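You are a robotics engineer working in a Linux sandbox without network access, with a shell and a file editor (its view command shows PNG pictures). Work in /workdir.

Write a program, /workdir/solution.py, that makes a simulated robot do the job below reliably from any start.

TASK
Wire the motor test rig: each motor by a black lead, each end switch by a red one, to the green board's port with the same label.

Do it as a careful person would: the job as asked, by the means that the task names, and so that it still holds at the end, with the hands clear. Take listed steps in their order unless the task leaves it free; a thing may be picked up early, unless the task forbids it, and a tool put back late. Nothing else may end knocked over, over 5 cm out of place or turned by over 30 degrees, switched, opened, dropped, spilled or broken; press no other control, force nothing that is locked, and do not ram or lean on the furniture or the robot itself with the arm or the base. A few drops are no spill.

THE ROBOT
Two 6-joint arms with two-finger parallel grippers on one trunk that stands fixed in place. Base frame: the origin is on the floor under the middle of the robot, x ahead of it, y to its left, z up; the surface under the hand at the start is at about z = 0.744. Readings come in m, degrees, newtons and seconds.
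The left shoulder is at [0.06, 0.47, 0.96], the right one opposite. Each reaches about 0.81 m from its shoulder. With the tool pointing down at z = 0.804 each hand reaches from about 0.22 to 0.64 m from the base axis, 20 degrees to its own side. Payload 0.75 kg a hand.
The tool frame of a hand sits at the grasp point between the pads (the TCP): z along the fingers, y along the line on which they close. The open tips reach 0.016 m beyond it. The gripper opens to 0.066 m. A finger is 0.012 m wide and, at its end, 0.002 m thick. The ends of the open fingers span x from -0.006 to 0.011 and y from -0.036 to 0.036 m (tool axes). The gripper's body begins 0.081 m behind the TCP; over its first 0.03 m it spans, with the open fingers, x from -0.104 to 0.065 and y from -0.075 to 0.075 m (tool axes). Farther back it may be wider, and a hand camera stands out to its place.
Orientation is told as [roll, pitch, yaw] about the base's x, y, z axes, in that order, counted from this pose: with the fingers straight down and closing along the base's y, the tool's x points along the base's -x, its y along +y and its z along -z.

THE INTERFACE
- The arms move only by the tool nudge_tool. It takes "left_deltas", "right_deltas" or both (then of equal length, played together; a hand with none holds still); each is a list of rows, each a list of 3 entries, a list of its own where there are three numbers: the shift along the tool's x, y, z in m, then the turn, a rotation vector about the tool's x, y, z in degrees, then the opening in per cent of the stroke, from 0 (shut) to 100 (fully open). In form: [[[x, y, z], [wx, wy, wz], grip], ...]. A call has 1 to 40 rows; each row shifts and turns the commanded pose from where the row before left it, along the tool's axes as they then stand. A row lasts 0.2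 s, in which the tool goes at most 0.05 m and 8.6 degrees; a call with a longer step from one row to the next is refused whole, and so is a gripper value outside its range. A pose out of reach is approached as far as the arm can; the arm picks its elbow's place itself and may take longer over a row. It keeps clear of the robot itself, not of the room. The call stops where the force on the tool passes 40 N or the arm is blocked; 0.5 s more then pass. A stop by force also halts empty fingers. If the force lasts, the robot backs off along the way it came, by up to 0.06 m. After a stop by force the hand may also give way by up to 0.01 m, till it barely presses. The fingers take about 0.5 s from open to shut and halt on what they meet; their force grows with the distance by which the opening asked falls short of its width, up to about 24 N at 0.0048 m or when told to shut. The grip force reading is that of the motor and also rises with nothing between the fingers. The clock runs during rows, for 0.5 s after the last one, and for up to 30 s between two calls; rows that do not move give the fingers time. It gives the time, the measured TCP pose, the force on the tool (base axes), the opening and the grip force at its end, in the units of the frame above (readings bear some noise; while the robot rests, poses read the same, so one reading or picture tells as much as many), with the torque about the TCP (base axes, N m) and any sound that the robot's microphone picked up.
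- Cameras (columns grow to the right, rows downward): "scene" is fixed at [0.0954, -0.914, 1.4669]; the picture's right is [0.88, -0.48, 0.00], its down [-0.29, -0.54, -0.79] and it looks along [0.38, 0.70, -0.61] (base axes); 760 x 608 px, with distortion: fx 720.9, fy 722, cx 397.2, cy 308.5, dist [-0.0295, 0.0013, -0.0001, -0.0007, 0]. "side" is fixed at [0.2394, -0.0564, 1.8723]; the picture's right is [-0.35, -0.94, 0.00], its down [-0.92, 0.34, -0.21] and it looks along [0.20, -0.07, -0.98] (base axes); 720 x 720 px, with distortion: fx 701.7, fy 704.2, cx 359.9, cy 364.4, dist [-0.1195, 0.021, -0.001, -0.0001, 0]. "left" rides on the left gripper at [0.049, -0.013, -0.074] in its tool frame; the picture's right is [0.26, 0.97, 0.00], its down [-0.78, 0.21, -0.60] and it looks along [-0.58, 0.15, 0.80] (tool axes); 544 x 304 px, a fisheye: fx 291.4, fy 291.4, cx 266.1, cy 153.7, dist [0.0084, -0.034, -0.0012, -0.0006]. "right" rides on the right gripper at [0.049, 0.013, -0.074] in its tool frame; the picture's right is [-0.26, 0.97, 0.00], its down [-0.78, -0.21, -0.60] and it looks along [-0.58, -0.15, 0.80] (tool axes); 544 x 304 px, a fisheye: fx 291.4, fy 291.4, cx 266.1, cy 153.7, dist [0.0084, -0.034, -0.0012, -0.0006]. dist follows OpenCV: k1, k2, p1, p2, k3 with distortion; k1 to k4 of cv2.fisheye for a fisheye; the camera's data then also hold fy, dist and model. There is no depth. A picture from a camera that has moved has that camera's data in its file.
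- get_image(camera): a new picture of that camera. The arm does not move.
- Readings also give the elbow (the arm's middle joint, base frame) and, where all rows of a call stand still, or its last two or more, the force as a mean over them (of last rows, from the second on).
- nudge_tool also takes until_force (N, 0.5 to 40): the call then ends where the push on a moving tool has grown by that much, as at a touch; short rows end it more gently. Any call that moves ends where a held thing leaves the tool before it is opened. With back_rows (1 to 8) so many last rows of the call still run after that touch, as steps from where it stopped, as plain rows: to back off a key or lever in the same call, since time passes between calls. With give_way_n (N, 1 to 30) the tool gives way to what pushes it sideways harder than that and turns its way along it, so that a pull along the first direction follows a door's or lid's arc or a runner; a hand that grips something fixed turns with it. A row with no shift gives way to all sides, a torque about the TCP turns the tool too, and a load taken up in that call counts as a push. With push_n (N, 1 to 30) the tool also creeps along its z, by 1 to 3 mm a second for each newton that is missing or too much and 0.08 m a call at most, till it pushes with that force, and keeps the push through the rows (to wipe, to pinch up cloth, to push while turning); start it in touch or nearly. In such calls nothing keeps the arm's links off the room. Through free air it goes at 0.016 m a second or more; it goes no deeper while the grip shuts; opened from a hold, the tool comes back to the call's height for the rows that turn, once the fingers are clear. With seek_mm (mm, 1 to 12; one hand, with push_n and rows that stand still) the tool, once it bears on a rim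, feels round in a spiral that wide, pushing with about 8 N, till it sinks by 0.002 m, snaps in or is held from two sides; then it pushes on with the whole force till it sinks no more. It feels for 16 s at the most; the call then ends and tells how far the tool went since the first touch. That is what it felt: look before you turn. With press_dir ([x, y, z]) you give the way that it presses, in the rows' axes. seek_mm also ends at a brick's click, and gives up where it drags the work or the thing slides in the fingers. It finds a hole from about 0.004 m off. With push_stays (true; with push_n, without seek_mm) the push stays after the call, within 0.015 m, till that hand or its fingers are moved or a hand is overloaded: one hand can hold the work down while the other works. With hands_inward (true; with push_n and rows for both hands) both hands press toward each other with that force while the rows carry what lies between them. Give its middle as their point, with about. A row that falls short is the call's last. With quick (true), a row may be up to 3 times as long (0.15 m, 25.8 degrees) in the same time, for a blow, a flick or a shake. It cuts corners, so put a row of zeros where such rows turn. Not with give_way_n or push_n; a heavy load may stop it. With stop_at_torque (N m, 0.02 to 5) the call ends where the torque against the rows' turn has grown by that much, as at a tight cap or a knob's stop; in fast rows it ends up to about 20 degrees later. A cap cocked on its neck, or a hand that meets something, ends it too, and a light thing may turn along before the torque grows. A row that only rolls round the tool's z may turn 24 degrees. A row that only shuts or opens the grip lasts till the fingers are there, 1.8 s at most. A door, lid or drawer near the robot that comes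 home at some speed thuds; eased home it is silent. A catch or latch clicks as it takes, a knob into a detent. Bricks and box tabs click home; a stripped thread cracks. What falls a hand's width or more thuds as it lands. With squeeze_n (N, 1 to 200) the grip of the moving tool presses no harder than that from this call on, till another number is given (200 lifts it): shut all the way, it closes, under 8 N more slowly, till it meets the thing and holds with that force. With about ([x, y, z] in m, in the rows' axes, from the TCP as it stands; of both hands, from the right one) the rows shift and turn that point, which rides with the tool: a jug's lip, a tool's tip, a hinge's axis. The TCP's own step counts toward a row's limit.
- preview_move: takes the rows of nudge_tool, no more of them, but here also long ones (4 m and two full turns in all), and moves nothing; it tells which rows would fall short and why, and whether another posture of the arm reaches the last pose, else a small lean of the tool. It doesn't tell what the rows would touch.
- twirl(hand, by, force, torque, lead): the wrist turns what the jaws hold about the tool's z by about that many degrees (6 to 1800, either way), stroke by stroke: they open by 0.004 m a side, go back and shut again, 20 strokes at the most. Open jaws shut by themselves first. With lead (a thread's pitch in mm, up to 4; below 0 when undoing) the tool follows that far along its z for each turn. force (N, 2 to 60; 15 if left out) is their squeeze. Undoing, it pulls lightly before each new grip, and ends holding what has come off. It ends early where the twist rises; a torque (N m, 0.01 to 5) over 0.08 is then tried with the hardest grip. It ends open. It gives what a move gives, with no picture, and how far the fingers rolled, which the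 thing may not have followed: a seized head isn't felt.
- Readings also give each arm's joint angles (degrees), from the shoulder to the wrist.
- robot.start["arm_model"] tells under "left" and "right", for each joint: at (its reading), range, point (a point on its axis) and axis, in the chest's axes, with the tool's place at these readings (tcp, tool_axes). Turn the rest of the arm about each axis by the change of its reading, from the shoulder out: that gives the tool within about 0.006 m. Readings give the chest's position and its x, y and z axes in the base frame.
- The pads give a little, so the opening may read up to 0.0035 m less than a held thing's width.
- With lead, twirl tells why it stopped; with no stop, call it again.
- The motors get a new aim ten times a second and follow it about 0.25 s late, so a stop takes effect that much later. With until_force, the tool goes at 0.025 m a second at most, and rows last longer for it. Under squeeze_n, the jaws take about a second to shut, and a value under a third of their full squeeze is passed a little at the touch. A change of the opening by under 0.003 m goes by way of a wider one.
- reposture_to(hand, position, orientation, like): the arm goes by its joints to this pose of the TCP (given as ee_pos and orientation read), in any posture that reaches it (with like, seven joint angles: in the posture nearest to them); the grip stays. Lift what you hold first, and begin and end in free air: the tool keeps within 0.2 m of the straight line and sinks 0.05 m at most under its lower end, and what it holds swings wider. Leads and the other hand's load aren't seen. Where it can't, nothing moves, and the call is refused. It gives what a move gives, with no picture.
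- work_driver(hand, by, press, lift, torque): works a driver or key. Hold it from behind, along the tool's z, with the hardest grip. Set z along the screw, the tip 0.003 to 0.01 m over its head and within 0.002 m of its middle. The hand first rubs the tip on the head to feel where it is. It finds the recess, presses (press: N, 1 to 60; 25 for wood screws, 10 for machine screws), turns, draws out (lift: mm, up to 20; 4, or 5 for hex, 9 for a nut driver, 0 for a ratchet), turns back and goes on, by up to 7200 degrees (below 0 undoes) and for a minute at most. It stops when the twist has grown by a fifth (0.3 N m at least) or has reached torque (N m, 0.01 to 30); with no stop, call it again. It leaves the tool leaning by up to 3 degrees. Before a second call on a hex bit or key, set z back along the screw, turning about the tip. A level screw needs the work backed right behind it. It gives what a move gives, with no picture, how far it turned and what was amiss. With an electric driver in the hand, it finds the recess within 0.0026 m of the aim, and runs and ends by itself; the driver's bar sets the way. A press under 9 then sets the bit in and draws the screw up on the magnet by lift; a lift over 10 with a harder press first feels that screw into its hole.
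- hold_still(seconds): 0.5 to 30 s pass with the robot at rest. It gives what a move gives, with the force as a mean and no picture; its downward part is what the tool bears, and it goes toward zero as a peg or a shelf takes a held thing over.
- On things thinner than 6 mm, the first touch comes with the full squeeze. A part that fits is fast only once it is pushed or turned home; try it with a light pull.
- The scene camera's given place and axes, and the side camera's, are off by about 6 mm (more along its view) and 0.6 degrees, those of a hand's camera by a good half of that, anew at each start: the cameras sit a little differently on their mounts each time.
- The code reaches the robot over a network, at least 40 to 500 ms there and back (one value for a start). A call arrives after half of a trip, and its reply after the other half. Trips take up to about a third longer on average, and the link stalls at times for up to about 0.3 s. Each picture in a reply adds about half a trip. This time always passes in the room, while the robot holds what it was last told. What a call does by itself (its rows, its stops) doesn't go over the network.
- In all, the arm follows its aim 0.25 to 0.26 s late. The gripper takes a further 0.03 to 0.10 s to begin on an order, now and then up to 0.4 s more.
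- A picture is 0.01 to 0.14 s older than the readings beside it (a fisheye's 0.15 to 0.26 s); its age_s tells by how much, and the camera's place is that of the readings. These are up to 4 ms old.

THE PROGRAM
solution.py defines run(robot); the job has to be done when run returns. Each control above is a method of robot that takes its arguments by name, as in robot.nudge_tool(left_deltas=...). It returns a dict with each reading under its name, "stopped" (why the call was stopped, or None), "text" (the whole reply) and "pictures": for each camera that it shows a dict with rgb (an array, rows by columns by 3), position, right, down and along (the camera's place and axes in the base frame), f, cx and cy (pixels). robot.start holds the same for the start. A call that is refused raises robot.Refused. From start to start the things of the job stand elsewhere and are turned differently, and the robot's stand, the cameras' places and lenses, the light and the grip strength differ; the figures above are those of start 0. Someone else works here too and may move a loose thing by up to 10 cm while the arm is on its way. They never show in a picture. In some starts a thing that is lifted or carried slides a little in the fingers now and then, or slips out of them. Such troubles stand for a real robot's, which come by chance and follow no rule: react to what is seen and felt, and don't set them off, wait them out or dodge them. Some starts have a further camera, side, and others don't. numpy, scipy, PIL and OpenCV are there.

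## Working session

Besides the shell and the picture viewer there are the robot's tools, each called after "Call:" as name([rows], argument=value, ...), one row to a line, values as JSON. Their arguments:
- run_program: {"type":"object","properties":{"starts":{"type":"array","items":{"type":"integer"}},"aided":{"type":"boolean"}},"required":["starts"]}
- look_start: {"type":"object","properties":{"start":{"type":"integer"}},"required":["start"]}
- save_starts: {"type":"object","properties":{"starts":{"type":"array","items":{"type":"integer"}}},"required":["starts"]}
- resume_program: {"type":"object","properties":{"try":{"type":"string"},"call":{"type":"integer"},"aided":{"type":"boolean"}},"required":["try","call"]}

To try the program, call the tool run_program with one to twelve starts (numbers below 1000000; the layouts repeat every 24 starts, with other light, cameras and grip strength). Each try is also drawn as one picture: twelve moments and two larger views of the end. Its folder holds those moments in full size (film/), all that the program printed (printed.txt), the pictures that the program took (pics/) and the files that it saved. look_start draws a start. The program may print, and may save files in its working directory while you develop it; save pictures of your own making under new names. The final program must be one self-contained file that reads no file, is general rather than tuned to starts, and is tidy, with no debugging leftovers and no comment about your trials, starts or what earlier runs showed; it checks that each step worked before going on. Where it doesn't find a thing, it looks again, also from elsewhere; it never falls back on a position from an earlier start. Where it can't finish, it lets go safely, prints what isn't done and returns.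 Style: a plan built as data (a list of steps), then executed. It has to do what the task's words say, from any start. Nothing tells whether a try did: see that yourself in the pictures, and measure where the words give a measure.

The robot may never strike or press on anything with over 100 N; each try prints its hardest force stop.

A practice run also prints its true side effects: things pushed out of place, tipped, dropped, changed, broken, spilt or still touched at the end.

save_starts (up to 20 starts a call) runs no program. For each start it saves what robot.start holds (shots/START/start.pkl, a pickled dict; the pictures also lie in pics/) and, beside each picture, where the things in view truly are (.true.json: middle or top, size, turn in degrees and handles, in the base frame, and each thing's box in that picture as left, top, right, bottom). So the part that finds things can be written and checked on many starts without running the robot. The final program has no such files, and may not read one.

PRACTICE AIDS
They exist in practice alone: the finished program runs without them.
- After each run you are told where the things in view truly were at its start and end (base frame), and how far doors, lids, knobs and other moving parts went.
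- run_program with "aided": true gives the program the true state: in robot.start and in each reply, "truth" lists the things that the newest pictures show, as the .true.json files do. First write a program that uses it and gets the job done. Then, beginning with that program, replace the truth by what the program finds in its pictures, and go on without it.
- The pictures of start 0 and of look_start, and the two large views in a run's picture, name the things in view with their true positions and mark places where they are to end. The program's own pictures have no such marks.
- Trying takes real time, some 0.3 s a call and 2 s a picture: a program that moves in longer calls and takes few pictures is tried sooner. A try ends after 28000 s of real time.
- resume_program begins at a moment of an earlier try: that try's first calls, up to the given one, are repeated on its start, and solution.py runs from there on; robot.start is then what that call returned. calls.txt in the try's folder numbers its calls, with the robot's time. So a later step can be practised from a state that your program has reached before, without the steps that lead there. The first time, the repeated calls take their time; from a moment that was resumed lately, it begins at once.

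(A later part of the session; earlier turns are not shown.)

Call:
run_program(starts=[2,3,4,5,6,8,9,11,12,13,15,16], aided=true)

```text
start 2: the program ran to its end; ended at 2875 s after 1165 calls; force stops 0; side effects: motor lead0 b is still touched; picture: runs/028_start2/film.png
truly, at the start (base frame, m): motor lead middle [0.427, 0.117, 0.743]; motor plug middle [0.376, 0.288, 0.745], turned 17.0 degrees; motor plug middle [0.478, -0.054, 0.746], turned 17.0 degrees; motor lead middle [0.446, -0.337, 0.744]; motor plug middle [0.44, -0.158, 0.745], turned 2.0 degrees; motor plug middle [0.451, -0.515, 0.745], turned 2.0 degrees; motor lead middle [0.562, 0.117, 0.743]; motor plug middle [0.553, 0.295, 0.745], turned 3.0 degrees; motor plug middle [0.57, -0.062, 0.745], turned 3.0 degrees; motor lead middle [0.511, -0.401, 0.743]; motor plug middle [0.568, -0.232, 0.745], turned -19.0 degrees; motor plug middle [0.455, -0.57, 0.745], turned -19.0 degrees; switch lead middle [0.463, 0.049, 0.743]; switch plug middle [0.473, 0.212, 0.745], turned -3.0 degrees; switch plug middle [0.453, -0.114, 0.745], turned -3.0 degrees; switch lead middle [0.428, -0.403, 0.743]
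truly, at the end (base frame, m): motor lead middle [0.417, 0.103, 0.824]; motor plug middle [0.515, 0.052, 0.749], turned 168.0 degrees; motor plug middle [0.305, 0.086, 0.818], turned 90.0 degrees; motor lead middle [0.549, -0.325, 0.745]; motor plug middle [0.461, -0.471, 0.748], turned 154.0 degrees; motor plug middle [0.59, -0.156, 0.745], turned -176.0 degrees; motor lead middle [0.498, 0.005, 0.747]; motor plug middle [0.48, -0.043, 0.749], turned 78.0 degrees; motor plug middle [0.415, 0.134, 0.752], turned -52.0 degrees; motor lead middle [0.511, -0.401, 0.743]; motor plug middle [0.568, -0.232, 0.745], turned -19.0 degrees; motor plug middle [0.455, -0.57, 0.745], turned -19.0 degrees; switch lead middle [0.359, -0.071, 0.833]; switch plug middle [0.301, 0.012, 0.773], turned 90.0 degrees; switch plug middle [0.366, -0.18, 0.774], turned -91.0 degrees; switch lead middle [0.357, -0.19, 0.833]
~~~~~~~~~~^^^^^^^^^^^^^^^^^^^^^^^^^^^^^^^^^^^^^^^^^^^^
  File "/workdir/dev.py", line 28, in f
    if time.time()-ST['t0']>LIMIT[0] and name!='get_image': raise RuntimeError('watchdog')
                                                            ^^^^^^^^^^^^^^^^^^^^^^^^^^^^^^
RuntimeError: watchdog

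filled 4 t=2872 real=4012 cpu=380

start 3: the program ran to its end; ended at 2740 s after 1283 calls; force stops 0; side effects: motor lead2 a is still touched; picture: runs/028_start3/film.png
truly, at the start (base frame, m): motor lead middle [0.547, 0.121, 0.743]; motor plug middle [0.614, 0.285, 0.745], turned -20.0 degrees; motor plug middle [0.503, -0.048, 0.745], turned -3.0 degrees; motor lead middle [0.46, -0.194, 0.743]; motor plug middle [0.415, -0.021, 0.745], turned 13.0 degrees; motor plug middle [0.508, -0.366, 0.745], turned 15.0 degrees; motor lead middle [0.542, 0.144, 0.744]; motor plug middle [0.536, 0.322, 0.745], turned -8.0 degrees; motor plug middle [0.582, -0.028, 0.745], turned 16.0 degrees; motor lead middle [0.559, -0.234, 0.743]; motor plug middle [0.538, -0.056, 0.745], turned 7.0 degrees; motor plug middle [0.58, -0.411, 0.745], turned 7.0 degrees; switch lead middle [0.439, 0.176, 0.743]; switch plug middle [0.42, 0.338, 0.745], turned 7.0 degrees; switch plug middle [0.458, 0.014, 0.745], turned 7.0 degrees; switch lead middle [0.442, -0.319, 0.743]
truly, at the end (base frame, m): motor lead middle [0.342, 0.011, 0.836]; motor plug middle [0.307, 0.134, 0.809], turned 90.0 degrees; motor plug middle [0.296, -0.1, 0.774], turned -91.0 degrees; motor lead middle [0.487, -0.306, 0.743]; motor plug middle [0.464, -0.483, 0.745], turned 173.0 degrees; motor plug middle [0.504, -0.128, 0.746], turned 174.0 degrees; motor lead middle [0.499, 0.496, 1.021]; motor plug middle [0.51, 0.433, 1.15], turned 53.0 degrees; motor plug middle [0.512, 0.497, 0.86], turned -128.0 degrees; motor lead middle [0.322, -0.178, 0.859]; motor plug middle [0.296, -0.061, 0.775], turned 90.0 degrees; motor plug middle [0.307, -0.295, 0.809], turned -90.0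 degrees; switch lead middle [0.363, -0.021, 0.826]; switch plug middle [0.3, 0.062, 0.773], turned 89.0 degrees; switch plug middle [0.367, -0.13, 0.775], turned -90.0 degrees; switch lead middle [0.357, -0.139, 0.831]
~~~~~~~~~~^^^^^^^^^^^^^^^^^^^^^^^^^^^^^^^^^^^^^^^^^^^^
  File "/workdir/dev.py", line 28, in f
    if time.time()-ST['t0']>LIMIT[0] and name!='get_image': raise RuntimeError('watchdog')
                                                            ^^^^^^^^^^^^^^^^^^^^^^^^^^^^^^
RuntimeError: watchdog

filled 8 t=2739 real=4014 cpu=442

start 4: the program ran to its end; ended at 2872 s after 1237 calls; force stops 0; side effects: motor lead3 a is still touched; picture: runs/028_start4/film.png
truly, at the start (base frame, m): motor lead middle [0.455, 0.307, 0.744]; motor plug middle [0.493, 0.481, 0.745], turned -12.0 degrees; motor plug middle [0.418, 0.132, 0.745], turned -12.0 degrees; motor lead middle [0.459, -0.189, 0.743]; motor plug middle [0.436, -0.012, 0.745], turned 7.0 degrees; motor plug middle [0.481, -0.366, 0.745], turned 7.0 degrees; motor lead middle [0.509, 0.205, 0.743]; motor plug middle [0.498, 0.384, 0.745], turned 1.0 degrees; motor plug middle [0.532, 0.029, 0.745], turned 9.0 degrees; motor lead middle [0.577, -0.222, 0.743]; motor plug middle [0.55, -0.045, 0.745], turned 9.0 degrees; motor plug middle [0.604, -0.398, 0.745], turned 9.0 degrees; switch lead middle [0.46, 0.284, 0.743]; switch plug middle [0.437, 0.445, 0.745], turned 8.0 degrees; switch plug middle [0.479, 0.121, 0.745], turned 8.0 degrees; switch lead middle [0.442, -0.245, 0.743]
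truly, at the end (base frame, m): motor lead middle [0.541, 0.335, 0.743]; motor plug middle [0.549, 0.157, 0.746], turned -177.0 degrees; motor plug middle [0.532, 0.513, 0.745], turned -178.0 degrees; motor lead middle [0.462, -0.192, 0.743]; motor plug middle [0.436, -0.015, 0.745], turned 8.0 degrees; motor plug middle [0.482, -0.369, 0.745], turned 4.0 degrees; motor lead middle [0.321, 0.116, 0.859]; motor plug middle [0.306, 0.235, 0.809], turned 89.0 degrees; motor plug middle [0.296, 0.0, 0.774], turned -90.0 degrees; motor lead middle [0.449, -0.191, 0.818]; motor plug middle [0.565, -0.248, 0.791], turned -10.0 degrees; motor plug middle [0.306, -0.195, 0.809], turned -91.0 degrees; switch lead middle [0.362, 0.079, 0.827]; switch plug middle [0.3, 0.162, 0.772], turned 89.0 degrees; switch plug middle [0.366, -0.03, 0.774], turned -91.0 degrees; switch lead middle [0.366, -0.036, 0.826]
~~~~~~~~~~^^^^^^^^^^^^^^^^^^^^^^^^^^^^^^^^^^^^^^^^^^^^
  File "/workdir/dev.py", line 28, in f
    if time.time()-ST['t0']>LIMIT[0] and name!='get_image': raise RuntimeError('watchdog')
                                                            ^^^^^^^^^^^^^^^^^^^^^^^^^^^^^^
RuntimeError: watchdog

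filled 7 t=2869 real=4008 cpu=379

start 5: the program ran to its end; ended at 1776 s after 920 calls; force stops 0; side effects: none; picture: runs/028_start5/film.png
truly, at the start (base frame, m): motor lead middle [0.538, -0.05, 0.743]; motor plug middle [0.558, 0.128, 0.745], turned -6.0 degrees; motor plug middle [0.519, -0.227, 0.745], turned -6.0 degrees; motor lead middle [0.519, -0.334, 0.743]; motor plug middle [0.465, -0.164, 0.745], turned 16.0 degrees; motor plug middle [0.572, -0.504, 0.745], turned 18.0 degrees; motor lead middle [0.566, 0.046, 0.743]; motor plug middle [0.565, 0.225, 0.745], turned 0.0 degrees; motor plug middle [0.567, -0.132, 0.745], turned 0.0 degrees; motor lead middle [0.598, -0.421, 0.743]; motor plug middle [0.61, -0.243, 0.745], turned -4.0 degrees; motor plug middle [0.585, -0.599, 0.745], turned -4.0 degrees; switch lead middle [0.525, 0.015, 0.743]; switch plug middle [0.521, 0.179, 0.745], turned 1.0 degrees; switch plug middle [0.527, -0.148, 0.748], turned -4.0 degrees; switch lead middle [0.495, -0.399, 0.744]
truly, at the end (base frame, m): motor lead middle [0.388, -0.135, 0.847]; motor plug middle [0.357, -0.016, 0.81], turned 90.0 degrees; motor plug middle [0.346, -0.25, 0.775], turned -90.0 degrees; motor lead middle [0.371, -0.325, 0.859]; motor plug middle [0.345, -0.21, 0.774], turned 90.0 degrees; motor plug middle [0.357, -0.445, 0.809], turned -90.0 degrees; motor lead middle [0.365, -0.055, 0.863]; motor plug middle [0.345, -0.169, 0.774], turned 89.0 degrees; motor plug middle [0.356, 0.055, 0.809], turned -91.0 degrees; motor lead middle [0.373, -0.401, 0.862]; motor plug middle [0.346, -0.29, 0.775], turned 90.0 degrees; motor plug middle [0.356, -0.515, 0.809], turned -89.0 degrees; switch lead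 middle [0.415, -0.168, 0.819]; switch plug middle [0.35, -0.088, 0.773], turned 92.0 degrees; switch plug middle [0.417, -0.28, 0.775], turned -90.0 degrees; switch lead middle [0.411, -0.29, 0.827]
filled 12 t=1775 real=2704 cpu=242

start 6: the program ran to its end; ended at 2069 s after 1001 calls; force stops 0; side effects: none; picture: runs/028_start6/film.png
truly, at the start (base frame, m): motor lead middle [0.563, -0.06, 0.743]; motor plug middle [0.53, 0.116, 0.745], turned 12.0 degrees; motor plug middle [0.6, -0.234, 0.745], turned 12.0 degrees; motor lead middle [0.442, -0.398, 0.743]; motor plug middle [0.425, -0.221, 0.745], turned 4.0 degrees; motor plug middle [0.465, -0.575, 0.745], turned 8.0 degrees; motor lead middle [0.59, 0.069, 0.743]; motor plug middle [0.583, 0.247, 0.745], turned -1.0 degrees; motor plug middle [0.629, -0.102, 0.745], turned 24.0 degrees; motor lead middle [0.558, -0.339, 0.743]; motor plug middle [0.559, -0.16, 0.745], turned 4.0 degrees; motor plug middle [0.543, -0.517, 0.745], turned -6.0 degrees; switch lead middle [0.426, 0.013, 0.743]; switch plug middle [0.429, 0.177, 0.745], turned -1.0 degrees; switch plug middle [0.423, -0.15, 0.745], turned -1.0 degrees; switch lead middle [0.417, -0.468, 0.746]
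truly, at the end (base frame, m): motor lead middle [0.343, -0.082, 0.835]; motor plug middle [0.307, 0.034, 0.81], turned 90.0 degrees; motor plug middle [0.295, -0.2, 0.774], turned -89.0 degrees; motor lead middle [0.322, -0.351, 0.863]; motor plug middle [0.296, -0.24, 0.775], turned 91.0 degrees; motor plug middle [0.307, -0.465, 0.809], turned -89.0 degrees; motor lead middle [0.324, -0.009, 0.859]; motor plug middle [0.306, 0.105, 0.809], turned 90.0 degrees; motor plug middle [0.295, -0.12, 0.774], turned -89.0 degrees; motor lead middle [0.324, -0.276, 0.858]; motor plug middle [0.296, -0.16, 0.774], turned 91.0 degrees; motor plug middle [0.307, -0.394, 0.809], turned -90.0 degrees; switch lead middle [0.367, -0.12, 0.824]; switch plug middle [0.3, -0.038, 0.773], turned 92.0 degrees; switch plug middle [0.366, -0.23, 0.775], turned -89.0 degrees; switch lead middle [0.364, -0.241, 0.826]
filled 12 t=2069 real=3187 cpu=313

start 8: the program ran to its end; ended at 2135 s after 1030 calls; force stops 0; side effects: none; picture: runs/028_start8/film.png
truly, at the start (base frame, m): motor lead middle [0.547, 0.192, 0.743]; motor plug middle [0.497, 0.364, 0.745], turned 15.0 degrees; motor plug middle [0.593, 0.02, 0.745], turned 15.0 degrees; motor lead middle [0.493, -0.219, 0.743]; motor plug middle [0.478, -0.041, 0.745], turned 5.0 degrees; motor plug middle [0.508, -0.397, 0.745], turned 5.0 degrees; motor lead middle [0.515, 0.179, 0.744]; motor plug middle [0.622, 0.316, 0.745], turned -52.0 degrees; motor plug middle [0.477, 0.016, 0.745], turned 6.0 degrees; motor lead middle [0.532, -0.172, 0.743]; motor plug middle [0.519, 0.006, 0.745], turned 4.0 degrees; motor plug middle [0.545, -0.35, 0.745], turned 4.0 degrees; switch lead middle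 [0.42, 0.211, 0.743]; switch plug middle [0.41, 0.374, 0.745], turned 3.0 degrees; switch plug middle [0.43, 0.048, 0.745], turned 3.0 degrees; switch lead middle [0.427, -0.224, 0.743]
truly, at the end (base frame, m): motor lead middle [0.322, 0.191, 0.86]; motor plug middle [0.306, 0.305, 0.808], turned 90.0 degrees; motor plug middle [0.295, 0.08, 0.774], turned -89.0 degrees; motor lead middle [0.321, -0.151, 0.862]; motor plug middle [0.295, -0.04, 0.775], turned 91.0 degrees; motor plug middle [0.306, -0.265, 0.809], turned -89.0 degrees; motor lead middle [0.338, 0.114, 0.842]; motor plug middle [0.306, 0.234, 0.809], turned 90.0 degrees; motor plug middle [0.296, 0.0, 0.775], turned -90.0 degrees; motor lead middle [0.324, -0.077, 0.859]; motor plug middle [0.296, 0.04, 0.775], turned 90.0 degrees; motor plug middle [0.306, -0.194, 0.809], turned -90.0 degrees; switch lead middle [0.364, 0.081, 0.825]; switch plug middle [0.3, 0.162, 0.773], turned 90.0 degrees; switch plug middle [0.366, -0.03, 0.774], turned -90.0 degrees; switch lead middle [0.366, -0.038, 0.828]
filled 12 t=2135 real=3294 cpu=275

start 9: the program ran to its end; ended at 2797 s after 1257 calls; force stops 0; side effects: motor lead3 b is still touched; picture: runs/028_start9/film.png
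truly, at the start (base frame, m): motor lead middle [0.5, 0.084, 0.743]; motor plug middle [0.513, 0.262, 0.745], turned -4.0 degrees; motor plug middle [0.487, -0.094, 0.745], turned -4.0 degrees; motor lead middle [0.479, -0.333, 0.743]; motor plug middle [0.483, -0.154, 0.745], turned -1.0 degrees; motor plug middle [0.476, -0.511, 0.745], turned -1.0 degrees; motor lead middle [0.575, 0.037, 0.743]; motor plug middle [0.605, 0.213, 0.745], turned -10.0 degrees; motor plug middle [0.545, -0.139, 0.745], turned -10.0 degrees; motor lead middle [0.564, -0.398, 0.743]; motor plug middle [0.547, -0.22, 0.745], turned 6.0 degrees; motor plug middle [0.582, -0.576, 0.745], turned 6.0 degrees; switch lead middle [0.413, 0.106, 0.743]; switch plug middle [0.375, 0.265, 0.745], turned 13.0 degrees; switch plug middle [0.451, -0.053, 0.745], turned 13.0 degrees; switch lead middle [0.427, -0.371, 0.743]
truly, at the end (base frame, m): motor lead middle [0.338, -0.086, 0.84]; motor plug middle [0.306, 0.035, 0.809], turned 90.0 degrees; motor plug middle [0.295, -0.2, 0.774], turned -89.0 degrees; motor lead middle [0.319, -0.277, 0.86]; motor plug middle [0.295, -0.161, 0.774], turned 91.0 degrees; motor plug middle [0.306, -0.395, 0.808], turned -89.0 degrees; motor lead middle [0.547, -0.069, 0.749]; motor plug middle [0.503, 0.055, 0.746], turned 100.0 degrees; motor plug middle [0.634, -0.211, 0.753], turned -159.0 degrees; motor lead middle [0.407, 0.042, 0.836]; motor plug middle [0.546, -0.016, 0.751], turned -116.0 degrees; motor plug middle [0.29, 0.107, 0.862], turned -90.0 degrees; switch lead middle [0.361, -0.119, 0.83]; switch plug middle [0.3, -0.038, 0.772], turned 90.0 degrees; switch plug middle [0.366, -0.23, 0.774], turned -90.0 degrees; switch lead middle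 [0.358, -0.239, 0.831]
~~~~~~~~~~^^^^^^^^^^^^^^^^^^^^^^^^^^^^^^^^^^^^^^^^^^^^
  File "/workdir/dev.py", line 28, in f
    if time.time()-ST['t0']>LIMIT[0] and name!='get_image': raise RuntimeError('watchdog')
                                                            ^^^^^^^^^^^^^^^^^^^^^^^^^^^^^^
RuntimeError: watchdog

filled 8 t=2793 real=4013 cpu=459

start 11: the program ran to its end; ended at 2198 s after 985 calls; force stops 0; side effects: none; picture: runs/028_start11/film.png
truly, at the start (base frame, m): motor lead middle [0.508, 0.282, 0.743]; motor plug middle [0.527, 0.46, 0.745], turned -6.0 degrees; motor plug middle [0.49, 0.105, 0.745], turned -6.0 degrees; motor lead middle [0.482, -0.254, 0.743]; motor plug middle [0.522, -0.08, 0.745], turned -13.0 degrees; motor plug middle [0.441, -0.428, 0.745], turned -13.0 degrees; motor lead middle [0.55, 0.218, 0.743]; motor plug middle [0.595, 0.391, 0.745], turned -15.0 degrees; motor plug middle [0.505, 0.046, 0.745], turned -15.0 degrees; motor lead middle [0.594, -0.108, 0.743]; motor plug middle [0.571, 0.069, 0.745], turned 8.0 degrees; motor plug middle [0.619, -0.285, 0.745], turned 8.0 degrees; switch lead middle [0.433, 0.184, 0.743]; switch plug middle [0.438, 0.348, 0.745], turned -2.0 degrees; switch plug middle [0.427, 0.021, 0.745], turned -2.0 degrees; switch lead middle [0.441, -0.18, 0.743]
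truly, at the end (base frame, m): motor lead middle [0.328, 0.189, 0.861]; motor plug middle [0.307, 0.304, 0.81], turned 90.0 degrees; motor plug middle [0.296, 0.08, 0.775], turned -90.0 degrees; motor lead middle [0.327, -0.077, 0.854]; motor plug middle [0.296, 0.04, 0.774], turned 89.0 degrees; motor plug middle [0.306, -0.195, 0.809], turned -90.0 degrees; motor lead middle [0.339, 0.117, 0.844]; motor plug middle [0.306, 0.235, 0.809], turned 90.0 degrees; motor plug middle [0.296, 0.0, 0.775], turned -90.0 degrees; motor lead middle [0.33, -0.154, 0.857]; motor plug middle [0.295, -0.04, 0.774], turned 91.0 degrees; motor plug middle [0.307, -0.265, 0.809], turned -90.0 degrees; switch lead middle [0.373, 0.081, 0.811]; switch plug middle [0.301, 0.162, 0.773], turned 89.0 degrees; switch plug middle [0.366, -0.03, 0.774], turned -89.0 degrees; switch lead middle [0.367, -0.024, 0.801]
filled 12 t=2197 real=3171 cpu=279

start 12: the program ran to its end; ended at 2185 s after 983 calls; force stops 0; side effects: none; picture: runs/028_start12/film.png
truly, at the start (base frame, m): motor lead middle [0.521, 0.022, 0.743]; motor plug middle [0.496, 0.199, 0.745], turned 8.0 degrees; motor plug middle [0.546, -0.154, 0.745], turned 8.0 degrees; motor lead middle [0.514, -0.415, 0.743]; motor plug middle [0.557, -0.243, 0.745], turned -18.0 degrees; motor plug middle [0.497, -0.592, 0.745], turned 3.0 degrees; motor lead middle [0.622, -0.029, 0.743]; motor plug middle [0.579, 0.144, 0.745], turned 14.0 degrees; motor plug middle [0.665, -0.202, 0.745], turned 14.0 degrees; motor lead middle [0.563, -0.471, 0.743]; motor plug middle [0.574, -0.293, 0.745], turned -3.0 degrees; motor plug middle [0.553, -0.649, 0.745], turned -3.0 degrees; switch lead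 middle [0.479, -0.108, 0.743]; switch plug middle [0.483, 0.056, 0.745], turned -1.0 degrees; switch plug middle [0.475, -0.271, 0.745], turned -2.0 degrees; switch lead middle [0.469, -0.355, 0.746]
truly, at the end (base frame, m): motor lead middle [0.389, -0.135, 0.844]; motor plug middle [0.357, -0.016, 0.81], turned 90.0 degrees; motor plug middle [0.345, -0.25, 0.774], turned -90.0 degrees; motor lead middle [0.373, -0.326, 0.858]; motor plug middle [0.346, -0.21, 0.774], turned 90.0 degrees; motor plug middle [0.356, -0.445, 0.809], turned -90.0 degrees; motor lead middle [0.373, -0.059, 0.86]; motor plug middle [0.356, 0.055, 0.809], turned 89.0 degrees; motor plug middle [0.345, -0.17, 0.774], turned -90.0 degrees; motor lead middle [0.372, -0.405, 0.859]; motor plug middle [0.345, -0.29, 0.774], turned 90.0 degrees; motor plug middle [0.356, -0.515, 0.808], turned -89.0 degrees; switch lead middle [0.422, -0.169, 0.813]; switch plug middle [0.35, -0.088, 0.773], turned 91.0 degrees; switch plug middle [0.416, -0.28, 0.774], turned -90.0 degrees; switch lead middle [0.42, -0.29, 0.811]
filled 12 t=2184 real=3117 cpu=244

start 13: the program ran to its end; ended at 2639 s after 1154 calls; force stops 0; side effects: none; picture: runs/028_start13/film.png
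truly, at the start (base frame, m): motor lead middle [0.431, 0.111, 0.743]; motor plug middle [0.44, 0.29, 0.745], turned -3.0 degrees; motor plug middle [0.423, -0.067, 0.745], turned -3.0 degrees; motor lead middle [0.453, -0.376, 0.744]; motor plug middle [0.574, -0.262, 0.745], turned -68.0 degrees; motor plug middle [0.387, -0.538, 0.745], turned -12.0 degrees; motor lead middle [0.546, 0.096, 0.743]; motor plug middle [0.506, 0.27, 0.745], turned 13.0 degrees; motor plug middle [0.586, -0.078, 0.745], turned 13.0 degrees; motor lead middle [0.455, -0.477, 0.743]; motor plug middle [0.492, -0.306, 0.749], turned -19.0 degrees; motor plug middle [0.454, -0.655, 0.745], turned 5.0 degrees; switch lead middle [0.475, 0.025, 0.743]; switch plug middle [0.488, 0.188, 0.745], turned -5.0 degrees; switch plug middle [0.462, -0.138, 0.745], turned -5.0 degrees; switch lead middle [0.474, -0.293, 0.743]
truly, at the end (base frame, m): motor lead middle [0.487, 0.188, 0.745]; motor plug middle [0.454, 0.358, 0.748], turned 17.0 degrees; motor plug middle [0.543, 0.02, 0.745], turned 20.0 degrees; motor lead middle [0.486, -0.538, 0.743]; motor plug middle [0.466, -0.36, 0.745], turned 7.0 degrees; motor plug middle [0.506, -0.715, 0.746], turned 8.0 degrees; motor lead middle [0.34, -0.034, 0.845]; motor plug middle [0.307, 0.084, 0.809], turned 90.0 degrees; motor plug middle [0.296, -0.15, 0.775], turned -90.0 degrees; motor lead middle [0.326, -0.227, 0.857]; motor plug middle [0.296, -0.11, 0.775], turned 91.0 degrees; motor plug middle [0.307, -0.345, 0.809], turned -90.0 degrees; switch lead middle [0.361, -0.1, 0.802]; switch plug middle [0.302, 0.012, 0.774], turned 90.0 degrees; switch plug middle [0.367, -0.18, 0.775], turned 90.0 degrees; switch lead middle [0.371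, -0.195, 0.817]
~~~~~~~~~~^^^^^^^^^^^^^^^^^^^^^^^^^^^^^^^^^^^^^^^^^^^^
  File "/workdir/dev.py", line 28, in f
    if time.time()-ST['t0']>LIMIT[0] and name!='get_image': raise RuntimeError('watchdog')
                                                            ^^^^^^^^^^^^^^^^^^^^^^^^^^^^^^
RuntimeError: watchdog

filled 8 t=2639 real=4005 cpu=413

start 15: the program ran to its end; ended at 2317 s after 1146 calls; force stops 0; side effects: none; picture: runs/028_start15/film.png
truly, at the start (base frame, m): motor lead middle [0.507, 0.262, 0.743]; motor plug middle [0.505, 0.441, 0.745], turned 1.0 degrees; motor plug middle [0.51, 0.084, 0.745], turned 1.0 degrees; motor lead middle [0.509, -0.139, 0.743]; motor plug middle [0.498, 0.039, 0.745], turned 4.0 degrees; motor plug middle [0.52, -0.317, 0.745], turned 4.0 degrees; motor lead middle [0.554, 0.303, 0.743]; motor plug middle [0.545, 0.481, 0.745], turned 3.0 degrees; motor plug middle [0.563, 0.124, 0.745], turned 3.0 degrees; motor lead middle [0.535, -0.263, 0.743]; motor plug middle [0.549, -0.085, 0.745], turned -4.0 degrees; motor plug middle [0.521, -0.441, 0.745], turned -4.0 degrees; switch lead middle [0.443, 0.223, 0.743]; switch plug middle [0.43, 0.386, 0.745], turned 5.0 degrees; switch plug middle [0.457, 0.06, 0.745], turned 5.0 degrees; switch lead middle [0.432, -0.183, 0.743]
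truly, at the end (base frame, m): motor lead middle [0.339, 0.116, 0.841]; motor plug middle [0.306, 0.234, 0.809], turned 89.0 degrees; motor plug middle [0.295, 0.0, 0.774], turned -91.0 degrees; motor lead middle [0.322, -0.077, 0.86]; motor plug middle [0.296, 0.04, 0.775], turned 90.0 degrees; motor plug middle [0.306, -0.195, 0.809], turned -90.0 degrees; motor lead middle [0.325, 0.179, 0.862]; motor plug middle [0.306, 0.303, 0.81], turned 90.0 degrees; motor plug middle [0.296, 0.08, 0.775], turned -90.0 degrees; motor lead middle [0.319, -0.151, 0.862]; motor plug middle [0.295, -0.04, 0.774], turned 91.0 degrees; motor plug middle [0.306, -0.265, 0.808], turned -90.0 degrees; switch lead middle [0.527, 0.112, 0.744]; switch plug middle [0.463, -0.014, 0.748], turned 178.0 degrees; switch plug middle [0.544, 0.263, 0.747], turned 141.0 degrees; switch lead middle [0.356, -0.041, 0.832]
^^^^^^^^^^^^^^^^^^^^^^^^^^^^^^^^^^^^^^^^^^^^^^^^^^^^^^^^^^^^^^
  File "/workdir/dev.py", line 118, in g
    if ST['troubles']>=ST.get('most',99): raise RuntimeError('too many troubles')
                                          ^^^^^^^^^^^^^^^^^^^^^^^^^^^^^^^^^^^^^^^
RuntimeError: too many troubles

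filled 10 t=2316 real=3594 cpu=355

start 16: the program ran to its end; ended at 2759 s after 1185 calls; force stops 0; side effects: none; picture: runs/028_start16/film.png
truly, at the start (base frame, m): motor lead middle [0.603, -0.054, 0.743]; motor plug middle [0.609, 0.124, 0.745], turned -2.0 degrees; motor plug middle [0.596, -0.233, 0.745], turned -2.0 degrees; motor lead middle [0.433, -0.51, 0.743]; motor plug middle [0.46, -0.333, 0.745], turned -5.0 degrees; motor plug middle [0.394, -0.684, 0.745], turned -14.0 degrees; motor lead middle [0.53, -0.036, 0.743]; motor plug middle [0.569, 0.138, 0.745], turned -13.0 degrees; motor plug middle [0.49, -0.21, 0.745], turned -13.0 degrees; motor lead middle [0.513, -0.463, 0.743]; motor plug middle [0.481, -0.287, 0.745], turned 11.0 degrees; motor plug middle [0.544, -0.639, 0.745], turned 10.0 degrees; switch lead middle [0.485, 0.011, 0.743]; switch plug middle [0.448, 0.17, 0.745], turned 13.0 degrees; switch plug middle [0.524, -0.148, 0.746], turned 14.0 degrees; switch lead middle [0.447, -0.319, 0.743]
truly, at the end (base frame, m): motor lead middle [0.603, -0.054, 0.743]; motor plug middle [0.609, 0.124, 0.745], turned -2.0 degrees; motor plug middle [0.596, -0.233, 0.745], turned -2.0 degrees; motor lead middle [0.575, -0.239, 0.744]; motor plug middle [0.566, -0.062, 0.746], turned 0.0 degrees; motor plug middle [0.574, -0.417, 0.746], turned 0.0 degrees; motor lead middle [0.529, -0.039, 0.743]; motor plug middle [0.569, 0.135, 0.745], turned -13.0 degrees; motor plug middle [0.476, -0.209, 0.745], turned -25.0 degrees; motor lead middle [0.393, -0.125, 0.801]; motor plug middle [0.306, -0.015, 0.809], turned 91.0 degrees; motor plug middle [0.448, -0.274, 0.745], turned -16.0 degrees; switch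 lead middle [0.361, -0.277, 0.809]; switch plug middle [0.3, -0.372, 0.773], turned -89.0 degrees; switch plug middle [0.367, -0.18, 0.775], turned -90.0 degrees; switch lead middle [0.371, -0.184, 0.808]
~~~~~~~~~~^^^^^^^^^^^^^^^^^^^^^^^^^^^^^^^^^^^^^^^^^^^^
  File "/workdir/dev.py", line 28, in f
    if time.time()-ST['t0']>LIMIT[0] and name!='get_image': raise RuntimeError('watchdog')
                                                            ^^^^^^^^^^^^^^^^^^^^^^^^^^^^^^
RuntimeError: watchdog

filled 5 t=2747 real=4025 cpu=576
```

```bash
cd /workdir; ls; wc -l parts/*.py; cat stats.py
```

```text
__pycache__
build.sh
core.py
dbg.py
dev.py
ed.py
exp.py
exp2.py
held027.pkl
lay.py
lay2.py
layouts.pkl
lean.py
lib.py
off.py
old
parts
pics
rigs.pkl
runs
sets.py
shots
solution.py
st1.pkl
start0
stats.py
sv.py
t1.py
t10.py
t11.py
t12.py
t13.py
t14.py
t15.py
t16.py
t17.py
t18.py
t19.py
t2.py
t20.py
t3.py
t4.py
t5.py
t6.py
t7.py
t8.py
t9.py
v
   203 parts/p1_base.py
   179 parts/p2_models.py
   264 parts/p3_arm.py
    68 parts/p4_find.py
   270 parts/p5_leads.py
   180 parts/p6_room.py
   703 parts/p7_job.py
  1867 total
import re,sys,glob,os
TR=os.environ.get('TR')
for d in sys.argv[1:]:
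  for f in sorted(glob.glob(f'runs/{d}*/log.txt')):
    L=open(f).read().split('\n'); print('==',f)
    cur=''
    def pl(s):
        m=re.search(r'(\w+)\[(.*?)\]h(-?\d+)',s); v=[float(x) for x in m[2].split()]; return f'{m[1]}{v[0]:.0f},{v[1]:.0f}'+(f',z{v[2]:.0f}' if v[2]>8 else '')+f'h{m[3]}'
    for l in L:
        if l.startswith('> ') and 'advance(' in l:
            if cur: print(cur)
            m=re.search(r'#(\d+) advance\((\d+)',l); cur=f'#{m[1]} P{m[2]}:'
        elif l.startswith('   survey'):
            m=re.search(r'(s\d+) views (\d+) plugs (\d+) mated (\d+)',l); cur+=f' {m[1]} v{m[2]} n{m[3]}/{m[4]}'
        elif l.startswith('< choose'):
            cur+=('' if l.endswith('None)') else ' TOP')
        elif l.startswith('> ') and 'pick(' in l:
            cur+=' pick '+pl(l)+l.split(',')[-1].split(')')[0]
        elif l.startswith('   grasp'): cur+=' '+l.split()[1][0].upper()+l.split()[2][5:]
        elif l.startswith('   held#'):
            m=re.search(r'b(-?\d+) pinch\[(.*?)\] sc (\S+)',l); v=[float(x) for x in m[2].split()]; cur+=f' {m[1]}/{-v[1]:.0f}/{m[3][2:]}'
        elif l.startswith('> ') and 'set_upright(' in l: cur+=' UP'+l.split(',')[1].split(')')[0]+'e'*('edge' in l)
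        elif 'TRUE' in l and 'look' in l and TR: cur+=(' T'+l.split(' tilt ')[1].split()[0]+'/'+l.split()[-1])*(max(abs(float(x)) for x in re.findall(r'-?[\d.]+',l.split('TRUE d')[1].split('yaw')[0]))<20)
        elif l.startswith('   overlap'): cur+=' ov'+l.split()[-1]
        elif l.startswith('   lane'): cur+=' LAY'+','.join(str(round(float(x))) for x in re.findall(r'-?[\d.]+',l))
        elif l.startswith('  TEXT'): cur+=' SHORT'
        elif l.startswith('> ') and 'swing_round(' in l: cur+=' SWING'
        elif l.startswith('> ') and 'draw_out(' in l: cur+=' DRAW'
        elif l.startswith('   filled'): cur+=' CHECK'+l.split('filled')[1].replace(' ','')
        elif l.startswith('  !'):
            m=re.search(r'#(\d+) \S+ heard=(.*) stopped=(.*)',l); w=re.search(r'\[(.*)\]',m[3])
            cur+=' '+(m[2].upper()+'#'+m[1] if m[2] not in('None','snap') else 'snap' if m[2]=='snap' else 'MISS' if w else 'STOP#'+m[1]+':'+m[3][:40])+(str([round(float(x)*1000) for x in w[1].split(',')]).replace(' ','') if w else '')
        elif 'TROUBLE' in l and ('advance' in l): cur+=' !'+l.split('TROUBLE')[1]
    print(cur)
```

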